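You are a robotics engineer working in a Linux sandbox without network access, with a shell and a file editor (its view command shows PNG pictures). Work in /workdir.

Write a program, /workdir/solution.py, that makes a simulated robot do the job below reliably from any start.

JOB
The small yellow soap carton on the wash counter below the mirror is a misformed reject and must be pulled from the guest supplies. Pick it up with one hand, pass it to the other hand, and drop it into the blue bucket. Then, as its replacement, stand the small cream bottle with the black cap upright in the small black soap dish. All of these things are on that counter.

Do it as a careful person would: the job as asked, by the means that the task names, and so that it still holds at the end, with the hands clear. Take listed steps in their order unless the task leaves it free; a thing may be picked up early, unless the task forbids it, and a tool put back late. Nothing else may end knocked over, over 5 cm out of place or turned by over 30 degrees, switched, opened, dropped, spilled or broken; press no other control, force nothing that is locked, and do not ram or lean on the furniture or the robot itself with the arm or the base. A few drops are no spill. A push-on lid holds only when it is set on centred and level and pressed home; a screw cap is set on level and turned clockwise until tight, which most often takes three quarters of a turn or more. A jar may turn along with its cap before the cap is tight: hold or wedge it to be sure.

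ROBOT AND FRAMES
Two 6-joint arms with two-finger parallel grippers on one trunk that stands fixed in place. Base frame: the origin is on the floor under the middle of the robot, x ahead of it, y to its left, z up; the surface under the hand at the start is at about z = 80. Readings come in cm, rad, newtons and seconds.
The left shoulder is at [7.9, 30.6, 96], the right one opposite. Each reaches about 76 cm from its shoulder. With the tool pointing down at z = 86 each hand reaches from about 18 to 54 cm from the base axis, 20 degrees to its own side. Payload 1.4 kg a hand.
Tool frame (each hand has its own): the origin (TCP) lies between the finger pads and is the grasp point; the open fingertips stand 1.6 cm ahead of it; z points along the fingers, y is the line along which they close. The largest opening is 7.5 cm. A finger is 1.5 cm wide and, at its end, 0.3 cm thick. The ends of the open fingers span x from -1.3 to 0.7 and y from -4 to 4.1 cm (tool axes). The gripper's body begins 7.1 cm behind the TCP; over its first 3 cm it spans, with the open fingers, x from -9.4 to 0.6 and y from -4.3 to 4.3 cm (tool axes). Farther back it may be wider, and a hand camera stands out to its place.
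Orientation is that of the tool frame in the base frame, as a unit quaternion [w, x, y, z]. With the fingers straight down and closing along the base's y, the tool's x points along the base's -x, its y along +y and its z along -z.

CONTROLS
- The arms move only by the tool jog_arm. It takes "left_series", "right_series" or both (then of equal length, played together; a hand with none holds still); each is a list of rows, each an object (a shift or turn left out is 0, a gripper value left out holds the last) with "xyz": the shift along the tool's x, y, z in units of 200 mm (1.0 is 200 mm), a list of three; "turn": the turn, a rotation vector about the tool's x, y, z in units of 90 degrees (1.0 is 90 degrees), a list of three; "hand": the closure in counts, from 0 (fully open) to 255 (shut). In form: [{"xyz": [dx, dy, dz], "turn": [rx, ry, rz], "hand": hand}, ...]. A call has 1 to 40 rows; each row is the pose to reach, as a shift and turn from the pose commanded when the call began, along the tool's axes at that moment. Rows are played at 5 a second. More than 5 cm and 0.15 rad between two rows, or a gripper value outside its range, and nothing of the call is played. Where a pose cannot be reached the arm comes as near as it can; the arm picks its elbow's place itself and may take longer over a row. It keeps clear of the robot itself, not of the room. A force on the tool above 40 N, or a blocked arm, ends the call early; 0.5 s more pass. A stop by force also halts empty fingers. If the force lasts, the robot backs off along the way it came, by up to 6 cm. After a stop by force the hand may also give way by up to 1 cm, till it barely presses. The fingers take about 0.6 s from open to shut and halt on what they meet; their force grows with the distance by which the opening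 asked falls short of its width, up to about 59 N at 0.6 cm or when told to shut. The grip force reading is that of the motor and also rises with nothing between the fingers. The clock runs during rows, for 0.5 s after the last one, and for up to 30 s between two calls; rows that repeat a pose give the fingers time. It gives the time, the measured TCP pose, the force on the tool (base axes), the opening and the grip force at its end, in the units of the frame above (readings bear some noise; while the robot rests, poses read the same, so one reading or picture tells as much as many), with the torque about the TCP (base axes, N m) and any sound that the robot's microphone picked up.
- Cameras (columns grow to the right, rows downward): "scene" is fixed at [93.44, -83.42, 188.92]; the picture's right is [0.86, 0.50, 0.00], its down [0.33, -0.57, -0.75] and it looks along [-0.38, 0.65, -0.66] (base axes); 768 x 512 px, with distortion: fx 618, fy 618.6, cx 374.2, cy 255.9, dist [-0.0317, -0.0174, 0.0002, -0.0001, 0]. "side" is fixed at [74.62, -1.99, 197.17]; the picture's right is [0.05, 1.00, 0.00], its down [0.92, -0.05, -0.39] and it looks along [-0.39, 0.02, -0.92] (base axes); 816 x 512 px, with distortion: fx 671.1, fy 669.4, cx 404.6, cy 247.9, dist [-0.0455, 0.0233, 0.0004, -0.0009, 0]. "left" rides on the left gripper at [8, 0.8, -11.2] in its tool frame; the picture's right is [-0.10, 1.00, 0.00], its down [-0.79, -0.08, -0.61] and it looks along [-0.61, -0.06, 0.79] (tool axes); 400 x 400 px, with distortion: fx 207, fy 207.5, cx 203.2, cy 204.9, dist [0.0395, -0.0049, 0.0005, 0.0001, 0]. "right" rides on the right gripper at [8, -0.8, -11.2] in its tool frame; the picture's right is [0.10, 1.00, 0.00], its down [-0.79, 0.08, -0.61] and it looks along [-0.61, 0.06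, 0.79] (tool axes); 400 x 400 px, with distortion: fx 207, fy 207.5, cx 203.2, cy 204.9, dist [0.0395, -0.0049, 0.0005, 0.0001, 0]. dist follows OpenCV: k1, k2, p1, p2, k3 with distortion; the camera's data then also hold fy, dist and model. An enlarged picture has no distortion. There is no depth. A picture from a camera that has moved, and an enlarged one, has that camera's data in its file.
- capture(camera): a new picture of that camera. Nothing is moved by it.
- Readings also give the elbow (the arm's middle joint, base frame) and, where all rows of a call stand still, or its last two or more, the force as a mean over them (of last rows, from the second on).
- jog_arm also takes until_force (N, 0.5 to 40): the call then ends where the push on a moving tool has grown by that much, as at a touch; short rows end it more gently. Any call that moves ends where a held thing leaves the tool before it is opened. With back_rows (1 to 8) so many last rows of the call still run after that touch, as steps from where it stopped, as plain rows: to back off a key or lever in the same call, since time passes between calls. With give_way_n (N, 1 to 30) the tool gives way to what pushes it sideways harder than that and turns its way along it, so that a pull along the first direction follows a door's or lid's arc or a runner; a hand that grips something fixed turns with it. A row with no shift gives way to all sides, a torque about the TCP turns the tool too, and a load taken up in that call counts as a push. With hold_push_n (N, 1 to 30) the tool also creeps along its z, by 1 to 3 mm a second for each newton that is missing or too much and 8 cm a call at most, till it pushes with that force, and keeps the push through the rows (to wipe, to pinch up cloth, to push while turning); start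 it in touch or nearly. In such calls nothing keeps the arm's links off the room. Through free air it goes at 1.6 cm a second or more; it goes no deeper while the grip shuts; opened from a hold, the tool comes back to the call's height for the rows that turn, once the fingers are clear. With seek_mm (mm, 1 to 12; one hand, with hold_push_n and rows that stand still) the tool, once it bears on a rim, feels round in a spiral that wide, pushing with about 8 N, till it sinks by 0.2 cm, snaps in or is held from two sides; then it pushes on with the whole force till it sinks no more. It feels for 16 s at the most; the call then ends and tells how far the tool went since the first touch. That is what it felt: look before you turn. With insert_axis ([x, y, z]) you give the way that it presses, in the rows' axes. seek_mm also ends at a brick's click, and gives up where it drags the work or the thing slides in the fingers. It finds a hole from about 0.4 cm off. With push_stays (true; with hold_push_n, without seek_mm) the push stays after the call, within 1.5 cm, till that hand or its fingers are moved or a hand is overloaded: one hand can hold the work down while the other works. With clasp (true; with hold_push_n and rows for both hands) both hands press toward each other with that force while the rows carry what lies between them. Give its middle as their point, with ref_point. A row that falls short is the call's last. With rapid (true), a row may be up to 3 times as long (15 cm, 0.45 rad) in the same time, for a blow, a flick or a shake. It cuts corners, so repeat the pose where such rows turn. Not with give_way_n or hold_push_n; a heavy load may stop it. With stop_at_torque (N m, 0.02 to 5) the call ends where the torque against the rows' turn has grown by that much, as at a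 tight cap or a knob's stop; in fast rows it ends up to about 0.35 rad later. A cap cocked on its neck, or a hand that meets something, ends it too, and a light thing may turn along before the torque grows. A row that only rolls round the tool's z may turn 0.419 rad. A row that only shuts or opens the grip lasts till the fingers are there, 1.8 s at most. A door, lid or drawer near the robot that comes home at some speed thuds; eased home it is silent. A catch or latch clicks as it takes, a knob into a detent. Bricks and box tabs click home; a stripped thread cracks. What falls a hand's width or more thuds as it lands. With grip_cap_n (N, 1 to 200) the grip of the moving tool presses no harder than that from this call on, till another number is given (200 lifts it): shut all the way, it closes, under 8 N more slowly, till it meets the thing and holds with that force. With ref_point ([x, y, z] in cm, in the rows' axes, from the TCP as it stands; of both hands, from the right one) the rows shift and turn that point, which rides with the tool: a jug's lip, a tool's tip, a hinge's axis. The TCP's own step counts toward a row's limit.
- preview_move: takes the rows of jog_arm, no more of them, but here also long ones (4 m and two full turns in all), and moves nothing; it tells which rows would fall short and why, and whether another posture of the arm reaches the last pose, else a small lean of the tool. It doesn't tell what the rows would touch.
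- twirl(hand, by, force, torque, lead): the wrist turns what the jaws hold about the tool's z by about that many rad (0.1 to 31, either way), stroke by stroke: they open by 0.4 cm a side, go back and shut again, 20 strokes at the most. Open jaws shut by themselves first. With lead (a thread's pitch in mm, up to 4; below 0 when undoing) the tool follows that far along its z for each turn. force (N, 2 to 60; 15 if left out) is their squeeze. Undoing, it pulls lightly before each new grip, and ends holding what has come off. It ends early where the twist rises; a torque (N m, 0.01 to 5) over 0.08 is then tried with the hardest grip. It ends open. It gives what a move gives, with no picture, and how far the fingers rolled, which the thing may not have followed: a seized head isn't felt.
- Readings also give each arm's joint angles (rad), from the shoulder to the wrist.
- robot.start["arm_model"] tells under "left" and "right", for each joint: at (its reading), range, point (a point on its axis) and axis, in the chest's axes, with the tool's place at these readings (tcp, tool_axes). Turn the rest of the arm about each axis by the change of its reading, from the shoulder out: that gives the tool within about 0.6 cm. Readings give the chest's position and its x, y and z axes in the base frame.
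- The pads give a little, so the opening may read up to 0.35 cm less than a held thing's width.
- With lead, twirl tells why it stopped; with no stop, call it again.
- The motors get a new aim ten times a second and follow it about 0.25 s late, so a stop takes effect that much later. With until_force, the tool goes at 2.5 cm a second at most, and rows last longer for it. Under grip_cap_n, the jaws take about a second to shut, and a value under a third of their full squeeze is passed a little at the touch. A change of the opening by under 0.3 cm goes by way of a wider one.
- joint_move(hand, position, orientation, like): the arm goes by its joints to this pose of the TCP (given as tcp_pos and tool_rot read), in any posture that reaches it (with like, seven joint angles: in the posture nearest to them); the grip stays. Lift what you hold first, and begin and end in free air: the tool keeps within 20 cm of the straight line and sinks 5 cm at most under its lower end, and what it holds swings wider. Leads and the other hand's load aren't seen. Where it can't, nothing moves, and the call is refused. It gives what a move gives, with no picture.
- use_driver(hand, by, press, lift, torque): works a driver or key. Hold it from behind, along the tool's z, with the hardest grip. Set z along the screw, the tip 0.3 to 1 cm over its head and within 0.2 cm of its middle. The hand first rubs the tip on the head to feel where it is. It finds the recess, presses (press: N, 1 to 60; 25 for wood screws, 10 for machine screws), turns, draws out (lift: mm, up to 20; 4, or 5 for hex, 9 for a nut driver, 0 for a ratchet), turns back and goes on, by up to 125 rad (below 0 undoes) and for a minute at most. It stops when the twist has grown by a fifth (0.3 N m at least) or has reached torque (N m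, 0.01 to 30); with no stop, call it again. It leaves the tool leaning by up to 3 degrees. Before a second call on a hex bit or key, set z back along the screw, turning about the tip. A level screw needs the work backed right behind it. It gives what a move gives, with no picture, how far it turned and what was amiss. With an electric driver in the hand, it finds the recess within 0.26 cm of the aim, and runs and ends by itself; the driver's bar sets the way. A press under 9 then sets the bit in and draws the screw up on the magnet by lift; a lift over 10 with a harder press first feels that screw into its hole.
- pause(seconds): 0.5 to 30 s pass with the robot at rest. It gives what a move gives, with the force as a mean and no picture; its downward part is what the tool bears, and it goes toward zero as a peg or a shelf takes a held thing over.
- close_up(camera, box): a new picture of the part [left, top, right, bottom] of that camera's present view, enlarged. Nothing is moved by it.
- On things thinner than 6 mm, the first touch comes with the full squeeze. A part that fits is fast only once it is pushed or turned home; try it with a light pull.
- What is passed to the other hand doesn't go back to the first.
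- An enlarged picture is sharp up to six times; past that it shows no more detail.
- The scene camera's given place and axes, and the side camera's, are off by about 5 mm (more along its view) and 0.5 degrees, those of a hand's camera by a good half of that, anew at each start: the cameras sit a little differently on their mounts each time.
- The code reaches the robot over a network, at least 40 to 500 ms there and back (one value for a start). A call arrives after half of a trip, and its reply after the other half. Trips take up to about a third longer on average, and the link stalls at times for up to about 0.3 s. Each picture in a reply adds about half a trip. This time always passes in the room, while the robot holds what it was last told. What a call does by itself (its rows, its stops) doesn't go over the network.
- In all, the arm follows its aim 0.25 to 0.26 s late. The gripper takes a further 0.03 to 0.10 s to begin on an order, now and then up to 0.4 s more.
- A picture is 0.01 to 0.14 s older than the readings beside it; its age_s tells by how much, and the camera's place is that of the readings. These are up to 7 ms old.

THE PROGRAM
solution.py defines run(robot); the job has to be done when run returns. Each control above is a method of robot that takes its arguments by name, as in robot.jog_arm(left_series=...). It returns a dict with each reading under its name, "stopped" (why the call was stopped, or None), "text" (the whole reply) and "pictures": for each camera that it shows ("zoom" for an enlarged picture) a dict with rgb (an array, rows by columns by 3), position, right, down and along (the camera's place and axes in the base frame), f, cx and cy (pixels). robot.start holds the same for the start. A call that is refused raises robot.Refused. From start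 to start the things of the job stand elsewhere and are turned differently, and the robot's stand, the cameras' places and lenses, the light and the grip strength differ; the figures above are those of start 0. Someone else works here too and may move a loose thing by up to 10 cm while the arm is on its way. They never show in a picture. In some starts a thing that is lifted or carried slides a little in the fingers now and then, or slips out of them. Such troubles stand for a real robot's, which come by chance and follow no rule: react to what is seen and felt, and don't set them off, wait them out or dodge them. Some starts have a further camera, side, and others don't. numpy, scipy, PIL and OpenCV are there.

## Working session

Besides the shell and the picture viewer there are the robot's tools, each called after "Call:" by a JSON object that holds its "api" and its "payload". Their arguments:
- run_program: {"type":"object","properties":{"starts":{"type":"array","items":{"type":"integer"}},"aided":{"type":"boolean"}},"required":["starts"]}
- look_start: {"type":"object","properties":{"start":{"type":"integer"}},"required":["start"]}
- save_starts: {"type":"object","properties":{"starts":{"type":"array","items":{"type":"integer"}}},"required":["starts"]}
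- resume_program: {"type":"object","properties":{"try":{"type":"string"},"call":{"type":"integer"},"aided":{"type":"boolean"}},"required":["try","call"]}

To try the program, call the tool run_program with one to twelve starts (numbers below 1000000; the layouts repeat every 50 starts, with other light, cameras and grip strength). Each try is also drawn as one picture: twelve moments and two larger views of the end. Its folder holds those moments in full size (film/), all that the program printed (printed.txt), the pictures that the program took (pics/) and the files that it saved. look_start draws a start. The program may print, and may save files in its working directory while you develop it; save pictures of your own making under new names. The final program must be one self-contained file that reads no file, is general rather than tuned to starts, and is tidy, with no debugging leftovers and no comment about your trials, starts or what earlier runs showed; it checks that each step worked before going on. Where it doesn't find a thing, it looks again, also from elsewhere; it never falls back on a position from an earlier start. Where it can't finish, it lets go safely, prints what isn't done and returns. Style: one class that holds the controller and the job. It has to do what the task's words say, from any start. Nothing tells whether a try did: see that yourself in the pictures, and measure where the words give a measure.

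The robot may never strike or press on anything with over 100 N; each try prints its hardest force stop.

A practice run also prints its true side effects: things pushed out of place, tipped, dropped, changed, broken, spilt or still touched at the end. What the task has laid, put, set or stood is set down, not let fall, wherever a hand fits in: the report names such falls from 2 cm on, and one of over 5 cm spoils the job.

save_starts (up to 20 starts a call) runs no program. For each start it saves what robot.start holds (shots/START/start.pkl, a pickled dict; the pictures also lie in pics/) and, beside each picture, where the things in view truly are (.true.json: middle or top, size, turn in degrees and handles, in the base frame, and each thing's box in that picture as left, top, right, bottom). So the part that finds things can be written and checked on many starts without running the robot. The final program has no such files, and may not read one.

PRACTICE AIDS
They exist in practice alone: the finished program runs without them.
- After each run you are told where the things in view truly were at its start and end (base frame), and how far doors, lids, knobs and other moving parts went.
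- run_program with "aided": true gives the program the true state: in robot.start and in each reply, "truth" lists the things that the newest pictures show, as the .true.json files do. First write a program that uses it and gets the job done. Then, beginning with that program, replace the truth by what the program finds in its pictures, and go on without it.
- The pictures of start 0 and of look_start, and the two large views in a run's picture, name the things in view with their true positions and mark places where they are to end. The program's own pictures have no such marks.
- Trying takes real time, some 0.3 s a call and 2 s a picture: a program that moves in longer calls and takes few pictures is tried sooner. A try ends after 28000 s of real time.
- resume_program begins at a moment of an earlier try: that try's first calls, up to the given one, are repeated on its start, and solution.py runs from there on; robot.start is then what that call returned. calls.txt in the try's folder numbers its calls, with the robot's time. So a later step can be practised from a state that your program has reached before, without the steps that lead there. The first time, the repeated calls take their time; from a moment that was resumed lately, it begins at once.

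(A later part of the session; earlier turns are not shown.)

```bash
cd /workdir && sed -n 900,1377p core.py
```

```text
        pad = np.array([[a, 0.0, z] for z, rear in ((1.5, -0.6), (0.3, -1.2), (-0.9, -1.6)) for a in (0.4, rear)])
        cover = ramp((CARTON / 2 - np.abs(P[:, None] + pad @ back(R)))[..., :2].min(-1), -0.3, 0.3).mean(-1)
        merit = 3.0 * np.minimum(room, 1.0) + 3.0 * cover
        keep = [i + merit[i:i + 35].argmax() for i in range(0, len(merit), 35)]
        keep = [i for i in keep if room[i] > min(0.5, room.max() - 0.1)]
        return (P[keep], R[keep]), merit[keep] - merit.max()

    def meeting(self, giver):
        """Where the hands meet: the giver's pose, and the taker's grip in the carton's frame."""
        taker, grip = OTHER[giver], self.held[giver][1]
        takes, quality = self.takes(giver)

        def poses(x):
            R = tool_frame(x[:, 3], x[:, 4], x[:, 5])
            give = x[:, :3] - R @ grip[0], R
            k = x[:, 6].astype(int)
            return give, compose(compose(give, grip), (takes[0][k], takes[1][k])), k

        def merit(x):
            give, take, k = poses(x)
            arms = [(giver, give), (taker, take), (giver, shifted(give, -6.0 * give[1][..., 2])),
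                    (taker, shifted(take, -TAKING_WAY * take[1][..., 2] - 1.5 * UP))]
            joints = [self.joints(side, pose) for side, pose in arms]
            room = np.min([slack(q) for q in joints], 0) - 2.5
            good = np.argsort(-room)[:400]
            room -= 20.0
            rooms = [self.room(side, q[good], skip=HANDS) for (side, _), q in zip(arms, joints)]
            limbs = [self.arm(side, q[good], hand_balls(0.0)[-12:]) for (side, _), q in zip(arms[:2], joints)]
            room[good] = np.min(rooms + [between(*limbs), room[good] + 20.0], 0)
            value = np.minimum(room, 4.5) + quality[k] - self.mistrust(take[1])
            value -= np.abs(x[:, :3] - MEETING) @ [0.2, 0.14, 0.2]
            for name in ("bottle", "dish"):
                if name in self.things:
                    value -= 0.25 * np.maximum(10.0 - np.linalg.norm(x[:, :2] - self.things[name][0][:2], axis=1), 0.0)
            return value

        low, high = [47.0, -24.0, 86.0, -0.3, 0.3, -2.0, 0.0], [60.0, 8.0, 124.0, 2.2, 2.0, 2.0, len(quality) - 0.01]
        x, value = self.search(merit, low, high, 40000)
        give, _, k = poses(x[None])
        if value < -6.0:
            raise RuntimeError("the hands cannot meet")
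        return (give[0][0], give[1][0]), (takes[0][k[0]], takes[1][k[0]])

    def over_bucket(self, side, lowest):
        """A pose in which a hand holds its thing low over the bucket, at least so far above the bucket's middle."""
        def poses(x):
            R = tool_frame(x[:, 3], x[:, 4], x[:, 5])
            return self.things["bucket"][0] + x[:, :3] - R @ self.held[side][1][0], R

        def merit(x):
            tool = poses(x)
            room = self.room(side, self.joints(side, tool), OPEN)
            value = 2.0 * np.minimum(room, 3.5) + np.minimum(room, 4.5) + 0.15 * np.minimum(room, 7.0)
            return value - 0.4 * x[:, 2] - 0.04 * np.square(x[:, :2]).sum(1) - 3.0 * np.abs(tool[1][:, 2, 1])

        x, _ = self.search(merit, [-4.0, -4.0, lowest, -1.2, 0.2, -0.5], [4.0, 4.0, 28.0, 0.6, 1.4, 0.5])
        P, R = poses(x[None])
        return P[0], R[0]

    # ---- moving ----

    def jog(self, side, rows, **options):
        """One call of the arm; checks that it ran to its end and that nothing held was lost."""
        try:
            reply = self.robot.jog_arm(**{side + "_series": rows}, **options)
        except self.robot.Refused as refusal:
            raise RuntimeError(f"the {side} arm refused to move: {refusal}") from refusal
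        self.read(reply)
        if reply["stopped"]:
            self.drag[side] = np.zeros(6)
            self.read(self.robot.pause(seconds=1.5))
        for hand, (name, _) in list(self.held.items()):
            if self.gap[hand] < self.width[hand] - 0.45:
                self.way_out[hand] = self.pose[hand][0] + way_off(self.pose[hand], name == "bottle")
                self.lose(hand)
                raise RuntimeError(f"the {name} slipped out of the {hand} hand")
        if reply["stopped"]:
            raise RuntimeError(f"the {side} arm was stopped: {reply['stopped']}")

    def lose(self, side):
        """Note that a thing has left a hand; unless the other hand holds it, it is somewhere below."""
        name, grip = self.held.pop(side)
        if OTHER[side] not in self.held:
            self.things[name] = np.r_[compose(self.pose[side], grip)[0][:2], rests(name, UPRIGHT)[0]], np.eye(3)
            self.lost.add(name)

    def carried(self, side):
        """The pose of the thing in a hand."""
        return compose(self.pose[side], self.held[side][1])

    def follow(self, side, path, pace):
        """Run an arm along a path of joint angles, at most so many cm a row, leading each joint by its friction."""
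        for count in range(6, 300):
            Q = path(eased(count))
            (P, R), _ = forward(self.shoulder(side), Q)
            steps = np.linalg.norm(np.diff(P, axis=0), axis=1), 27.0 * np.linalg.norm(log(back(R[:-1]) @ R[1:]), axis=1)
            if np.max(steps) < pace:
                break
        else:
            raise RuntimeError(f"the {side} arm has no smooth way")
        lead = [self.drag[side]]
        for step in np.diff(Q, axis=0):
            lead.append(np.clip(lead[-1] + 4.0 * step, -PLAY, PLAY))
        self.drag[side] = lead[-1]
        Q = Q + lead
        (P, R), _ = forward(self.shoulder(side), np.r_[Q, Q[-1:]])
        for i in range(0, len(P) - 1, 40):
            shifts = (P[i + 1:i + 41] - P[i]) @ R[i] / 20.0
            turns = log(R[i].T @ R[i + 1:i + 41]) / (np.pi / 2)
            self.jog(side, [{"xyz": s.tolist(), "turn": t.tolist()} for s, t in zip(shifts, turns)])

    def move(self, side, target):
        """Move slowly in a straight line."""
        self.follow(side, lambda t: inverse(self.shoulder(side), line(self.pose[side], target, t), nearest=True), 0.9)

    def settle(self, side, target):
        """Move in a straight line, then make up for what the joints' friction has left."""
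        for _ in range(3):
            way, angle = apart(self.pose[side], target)
            if way < 0.25 and angle < 0.03:
                break
            self.move(side, target)

    def travel(self, side, target, upright=False):
        """Go to a pose on a curve that keeps clear of everything; upright keeps a held thing so, and low."""
        p, R = self.pose[side]
        if max(apart((p, R), target) * np.array([1.0, 20.0])) < 1.5:
            return
        start, end = self.joints(side, (p, R)), self.joints(side, target)
        margin, skip = (4.0, ["dish"]) if upright else (6.0, [])

        def curve(t, bend):
            bulge = np.c_[3 * t * (1 - t) ** 2, 3 * t * t * (1 - t)] @ bend
            if upright:
                return self.joints(side, shifted(line((p, R), target, t), bulge[..., :3] * [12, 12, 0]))
            return start + t[:, None] * (end - start) + bulge

        t = np.linspace(0.0, 1.0, 24)
        mean, spread = np.zeros((2, 6)), np.full((2, 6), 0.6)
        least = min(self.room(side, np.array([start, end]), skip=skip).min() - 0.7, 2.0)
        for i in range(24):
            bends = mean + spread * self.rng.normal(size=(80, 2, 6))
            bends[0] = mean
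            Q = curve(t, bends)
            room = self.room(side, Q, skip=skip)
            cost = np.linalg.norm(np.diff(Q, axis=1), axis=-1).sum(-1)
            cost += np.square(np.maximum(margin - room, 0.0)).mean(-1)
            cost += 3.0 * np.maximum(least + 0.5 - room.min(-1), 0.0)
            order = np.argsort(cost)
            if i >= 7 and room[order[0]].min() > least:
                break
            mean, spread = bends[order[:10]].mean(0), 1.25 * bends[order[:10]].std(0)
        else:
            raise RuntimeError(f"the {side} arm has no free way")
        self.follow(side, lambda t: curve(t, bends[order[0]]), 1.4 if upright else 2.1 if side in self.held else 3.0)
        short = apart(self.pose[side], target)[0]
        if short > 3.5:
            raise RuntimeError(f"the {side} arm was held up on its way")
        if short > 0.6:
            self.move(side, target)

    def close_in(self, side, name, seen, grip, way, stages):
        """Bring a hand along a way to a grip in a thing's frame, looking at each stage; returns the thing's pose.

        An empty hand leans a little about the line of its jaws where that spares the arm a full stretch.
        """
        leans = np.linspace(-0.06, 0.06, 7) * (side not in self.held)

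        def goal():
            p, R = shifted(compose(seen, grip), stage * way)
            R = R @ turn("y", leans)
            return p, R[(np.minimum(slack(self.joints(side, (p, R))), 1.5) - 8.0 * np.abs(leans)).argmax()]

        self.way_out[side] = compose(seen, grip)[0] + way
        for stage in stages:
            for _ in range(3):
                self.settle(side, goal())
                old, (score, seen) = seen, self.track(side, self.picture(side), name, seen)
                if score < SURE[name] - 0.03 or apart(old, seen)[0] > 2.0:
                    self.miss(side, name)
                shift, angle = apart(self.pose[side], goal())
                if shift < 0.45 and angle < 0.08:
                    break
        if shift > 0.8:
            raise RuntimeError(f"the {side} hand did not get to its place")
        return seen

    def withdraw(self, side):
        """Back off from close work, drawing in toward the shoulder where the arm would else be overstretched."""
        if side in self.way_out:
            p, R = self.way_out.pop(side), self.pose[side][1]
            P = p + np.arange(8.0)[:, None] * turn("z", bearing(self.shoulder(side) - p))[:, 0]
            self.move(side, (P[np.minimum(slack(self.joints(side, (P, R[None].repeat(8, 0)))), 0.5).argmax()], R))

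    def park(self, side):
        self.withdraw(side)
        self.travel(side, self.station(side, *PARK[side]))

    def open(self, side, gap=OPEN):
        self.held.pop(side, None)
        if abs(self.gap[side] - gap) > 0.2:
            self.jog(side, [{"hand": round(255 * (1.0 - gap / OPEN))}] * 2)

    def grasp(self, side, name, pose, width):
        """Shut a hand on a thing seen at a pose and check that it holds it; returns whether squarely by that width."""
        p, R = compose(invert(self.pose[side]), pose)
        skew = 0.0
        if not standing(name, pose):   # the fingers turn it square to themselves
            across = R @ (R[1] * (CARTON == width if name == "carton" else [1, 1, 0]))
            axis = np.cross(across / np.linalg.norm(across), [0.0, 1.0, 0.0])
            skew = np.arcsin(min(np.linalg.norm(axis), 1.0))
            R = exp(axis / np.sinc(skew / np.pi)) @ R
        self.jog(side, [{"hand": 255}] * 4, grip_cap_n=GRIP_FORCE)
        if not width - 0.6 < self.gap[side] < width + max(0.4, 3.5 * skew):
            raise RuntimeError(f"the {side} hand shut to {self.gap[side]:.1f} cm on the {name}")
        self.held[side] = name, (p * [1, 0, 1], R)
        self.width[side] = self.gap[side]
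        self.things.pop(name, None)
        self.lost.discard(name)
        return skew < ASKEW and self.gap[side] < width + 0.3

    def release(self, side, tool, rest):
        """Lower a hand to a pose at which what it holds rests on something, let go and back off."""
        name = self.held[side][0]
        self.move(side, shifted(tool, -0.5 * UP))
        self.things[name] = rest
        self.way_out[side] = self.pose[side][0] + way_off(tool, standing(name, rest))
        self.open(side)
        self.withdraw(side)

    # ---- the job ----

    def prepare(self):
        earlier = {side: self.picture(side) for side in HANDS}
        self.park("right")
        self.calibrate("right", earlier["right"])
        self.edge = np.mean([counter_edge(self.view(camera, self.picture(camera), "bucket")) for camera in self.fixed])
        self.require("bucket")
        self.park("left")
        self.calibrate("left", earlier["left"])
        self.ready = True

    def stand_off(self, side, pose):
        """A pose drawn back along the fingers till it has room for the arm's readings to be off."""
        steps = np.arange(0.0, 10.0, 1.5)
        P = pose[0] - steps[:, None] * pose[1][:, 2]
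        room = self.room(side, self.joints(side, (P, pose[1][None].repeat(len(P), 0))))
        i = (np.minimum(room, 4.5) - 0.1 * steps).argmax()
        return (P[i], pose[1]), room[i]

    def hover(self, wanted):
        """Bring a hand before a thing, or before what is in its way; returns both, the thing's pose, grip and way."""
        for looks in range(5):
            side, name = self.choose(wanted)
            planned = self.things[name]
            self.park(OTHER[side])
            self.open(side, self.opening(name))
            tool, way, room = self.best_grip(side, name)
            place, room_there = (shifted(tool, way), room) if looks else self.stand_off(side, shifted(tool, way))
            if room_there < 0.0:
                self.lost.add(name)
                raise RuntimeError(f"the {side} hand cannot get at the {name}")
            self.travel(side, place)
            self.survey([other for other in self.things if other != name])
            seen = self.sight(side, name)
            offset = self.things[name][0] - planned[0]
            if sideways(self.things[name], planned) > 4.5:   # then it is the thing that has moved
                offset = offset * UP
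            offset = self.align(side, offset)
            self.things[name] = shifted(self.things[name], -offset)
            grip = compose(invert(planned), tool)
            tool = compose(self.things[name], grip)
            shift, angle = apart(self.pose[side], shifted(tool, way))
            if shift < 2.5 and angle < 0.2 and self.grip_room(side, name, tool, way) > np.clip(room - 0.5, 0.0, 1.5):
                return side, name, shifted(seen, -offset), grip, way
        self.lost.add(name)
        raise RuntimeError(f"the {side} hand is not sure where the {name} is")

    def pick(self, wanted):
        """Pick a thing up from the counter, or first what is in its way."""
        side, name, seen, grip, way = self.hover(wanted)
        if self.discarded and side == "right" and self.in_dish():
            return
        rest = self.things[name]
        lying = name == "bottle" and not standing(name, rest)
        seen = self.close_in(side, name, seen, grip, way, (1.0,) if lying else (0.45, 0.0))
        if lying:
            self.settle(side, compose(seen, grip))
        self.lost.add(name)   # until it is held: fingers that miss may push it
        if name == "carton":
            square = self.grasp(side, name, seen, CARTON[np.abs(grip[1][:, 1]).argmax()])
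        else:
            square = self.grasp(side, name, (seen[0], rest[1]), 2 * DRUMS[name][0])
        tool = self.pose[side]
        self.way_out[side] = tool[0] + (4.0 if standing(name, rest) else 6.0) * UP
        self.withdraw(side)
        self.offers = 0
        slid, swung = self.inspect(side)
        if name == "carton" and not square and not swung:
            self.set_down(side)
        elif (slid or swung) and self.regrips < 3:
            self.regrips += 1
            if name == "bottle":   # the carton goes all the way back, so that the counter lays it flat again
                lowest = [thing_balls(name, pose)[:, 2].min() for pose in (seen, self.carried(side))]
                tool = shifted(self.pose[side], (lowest[0] - lowest[1]) * UP)
            self.release(side, tool, rest)
            raise RuntimeError(f"the {name} slid in the fingers")

    def set_down(self, side):
        """Leave a held thing on a free spot of the counter."""
        name, grip = self.held[side]
        rest = self.free_spot(side)
        upright = standing(name, rest) and standing(name, compose(self.pose[side], grip))
        self.travel(side, shifted(compose(rest, invert(grip)), 3.0 * UP), upright)
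        self.inspect(side)
        self.release(side, compose(rest, invert(self.held[side][1])), rest)

    def hand_over(self):
        """Pass the carton from the right hand to the left."""
        self.offers += 1
        self.align("left", self.astray["right"] - self.astray["left"])
        self.park("left")
        give, take = self.meeting("right")
        self.travel("right", give)
        if any(self.inspect("right")):
            raise RuntimeError("the carton slid in the fingers")
        self.open("left", TAKING_GAP)
        tool = compose(self.carried("right"), take)
        way = -TAKING_WAY * tool[1][:, 2]
        self.travel("left", shifted(tool, way))
        seen = self.offered("left", self.picture("left"))
        offset = self.align("left", seen[0] - self.carried("right")[0])
        seen = self.close_in("left", "carton", shifted(seen, -offset), take, way, (1.0, 0.4, 0.0))
        self.grasp("left", "carton", seen, CARTON[2])
        del self.way_out["left"]
        self.way_out["right"] = self.pose["right"][0] - 6.0 * self.pose["right"][1][:, 2]
        self.passed = True
        self.open("right")

    def drop(self):
        """Let the carton fall into the bucket from the left hand."""
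        self.park("right")
        self.inspect("left")
        self.require("bucket")
        for lowest in (22.0, 14.0):
            self.travel("left", self.over_bucket("left", lowest))
            self.survey(["bucket"])
        if sideways(self.carried("left"), self.things["bucket"]) > 7.5:
            raise RuntimeError("the left hand did not get over the bucket")
        self.jog("left", [{}])
        self.heard = ""
        self.lose("left")
        self.open("left")
        self.park("left")
        if "thud" not in self.heard or "carton" in self.survey():
            raise RuntimeError("the carton may have missed the bucket")
        del self.things["carton"]
        self.discarded = True

    def carry_to_dish(self):
        """Carry the bottle low until the dish is in full view; returns the dish as seen, and the bottle's seat."""
        seat = (DISH_FLOOR - DRUMS["dish"][2] + DRUMS["bottle"][2]) * UP
        spins = turn("z", np.arange(72) * np.pi / 36)
        height = np.clip((self.carried("right")[0] - self.things["dish"][0] - seat)[2], 3.5, 5.0) * UP
        for _ in range(6):
            planned = self.things["dish"]
            P, R = tools = compose((planned[0] + seat, spins), invert(self.held["right"][1]))
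            away = way_off(tools, True)
            offset = (self.carried("right")[0] - planned[0]) * [1, 1, 0]
            far = np.linalg.norm(offset) > 12.0   # then stop short of the rim, in case the bottle slides on the way
            stop = P + height + (9.0 * offset / np.linalg.norm(offset) if far else away * [0.5, 0.5, 0.0])
            joints = [self.joints("right", (places, R)) for places in (stop, P + height, P, P + away)]
            room = np.min([self.room("right", q, OPEN, ("dish", "bottle", "counter")) for q in joints], 0)
            i = (np.minimum(room, 5.0) - np.linalg.norm(log(self.pose["right"][1].T @ R), axis=1)).argmax()
            if room[i] < 0.3:
                self.set_down("right")
                raise RuntimeError("the right hand cannot get at the dish with this grip")
            self.travel("right", (stop[i], R[i]), upright=True)
            self.inspect("right")
            if far:
                self.survey(["dish"])
                continue
            seen = self.sight("right", "dish", 10.0)
            if apart(planned, seen)[0] < 3.5:
                return seen, (seat, spins[i])
        raise RuntimeError("the dish is not where it was")

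    def stand_bottle(self):
        """Set the held bottle down in the dish, and check that it stands there."""
        dish, seated = self.carry_to_dish()

        def tool():
            return compose((compose(dish, seated)[0], seated[1]), invert(self.held["right"][1]))

        dish = self.close_in("right", "dish", dish, compose(invert(dish), tool()), 3.0 * UP, (0.45,))
        self.inspect("right")
        self.release("right", tool(), compose(self.things["dish"], seated))
        if not self.in_dish():
            raise RuntimeError("the bottle does not stand in the dish")

    def in_dish(self):
        """Whether the right hand's camera shows the bottle standing in the dish; that ends the job."""
        if self.over_dish("bottle"):
            bottle, dish = self.sight("right", "bottle"), self.sight("right", "dish")
            beyond, beside, _ = np.abs((bottle[0] - dish[0]) @ turn("z", bearing(self.pose["right"][1][:, 2])))
            self.placed = standing("bottle", bottle) and beyond < 4.2 and beside < 2.2
        return self.placed

    def step(self):
        """Do the next part of the job."""
        if not self.ready:
            self.prepare()
        elif self.held:
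            side, (name, grip) = next(iter(self.held.items()))
            capped = max(grip[1][[0, 2], 2]) < -0.3   # the bottle's cap is up when the hand leans as it should
            if name == "carton" and side == "right" and self.offers < 3:
                self.hand_over()
            elif name == "carton" and self.passed:
                self.drop()
            elif side == "right" and self.discarded and capped and ("dish" not in self.lost or self.survey(["dish"])):
                self.stand_bottle()
            else:
                self.set_down(side)
        elif self.discarded:
            if "dish" in self.lost or "dish" not in self.things:
                self.require("dish")
            self.require("bottle")
            self.pick("bottle")
        elif self.find("carton"):
            self.pick("carton")
        elif self.passed and sideways(self.things["carton"], self.things["bucket"]) < 13.0:
            del self.things["carton"]
            self.discarded = True
        else:
            raise LookupError("the carton is nowhere to be seen")

    def recover(self):
        """Free the hands from close work."""
        for side in list(self.way_out):
            if side not in self.held:
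                self.open(side, TAKING_GAP if self.held and side == "left" else OPEN)
            self.withdraw(side)

    def finish(self):
        """Leave nothing in the hands, take them clear, and tell what is not done."""
        for side in ("right", "left", "right", "left"):
            try:
                self.recover()
                if side in self.held:
                    self.set_down(side)
                self.park(side)
            except RuntimeError as trouble:
                print("While clearing up:", trouble)
        for done, what in ((self.passed, "pass the carton to the other hand"),
                           (self.discarded, "drop the carton into the bucket"),
                           (self.placed, "stand the bottle in the soap dish")):
            if not done:
                print("Not done:", what)

    def run(self):
        setbacks = 0
        for _ in range(30):
            try:
                self.recover()
                self.step()
            except RuntimeError as trouble:
                print("Setback:", trouble)
                setbacks += 1
            except LookupError as trouble:
                print("Giving up:", trouble)
                break
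            if self.placed or setbacks > 11:
                break
        self.finish()


def run(robot):
    Job(robot).run()
```

```bash
cd /workdir && ls runs | tail -15; ls runs/039_start170; sed -n 25,60p runs/039_start170/calls.txt | cut -c1-300; cat runs/039_start170/printed.txt
```

```text
038_start96
038_start97
038_start98
038_start99
039_start162
039_start164
039_start166
039_start170
039_start175
039_start178
039_start180
039_start203
039_start285
039_start288
040_start170
calls.txt
film
film.png
pics
printed.txt
solution.py
25 47.8 s jog_arm
26 49.7 s jog_arm
27 49.9 s close_up
28 53.3 s jog_arm
29 56.2 s jog_arm
30 56.4 s close_up
31 69.9 s jog_arm
32 79.0 s jog_arm
33 82.5 s jog_arm
34 84.4 s jog_arm
35 84.6 s close_up
36 86.9 s jog_arm
37 88.2 s jog_arm
38 91.9 s jog_arm
39 92.1 s close_up
40 92.4 s close_up
41 103.4 s jog_arm
42 103.6 s close_up
43 104.0 s close_up
44 104.3 s close_up
45 113.1 s jog_arm
46 113.3 s close_up
47 113.6 s close_up
48 115.4 s close_up
49 117.8 s jog_arm
50 118.0 s close_up
51 120.2 s jog_arm
52 122.1 s jog_arm
53 122.3 s close_up
54 124.5 s jog_arm
55 126.4 s jog_arm
56 126.6 s close_up
57 131.4 s jog_arm
58 134.3 s jog_arm
59 134.5 s close_up
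60 137.6 s jog_arm
Setback: the carton slid in the fingers
Setback: the right hand does not see the bottle where it was
Setback: the right hand cannot get at the bottle
Setback: the right hand cannot get at the bottle
Setback: the right hand cannot get at the bottle
Setback: the right hand cannot get at the bottle
Setback: the right hand cannot get at the bottle
Setback: the right hand cannot get at the bottle
Setback: the right hand cannot get at the bottle
Setback: the right hand cannot get at the bottle
Setback: the right hand cannot get at the bottle
Setback: the right hand cannot get at the bottle
Not done: stand the bottle in the soap dish
```

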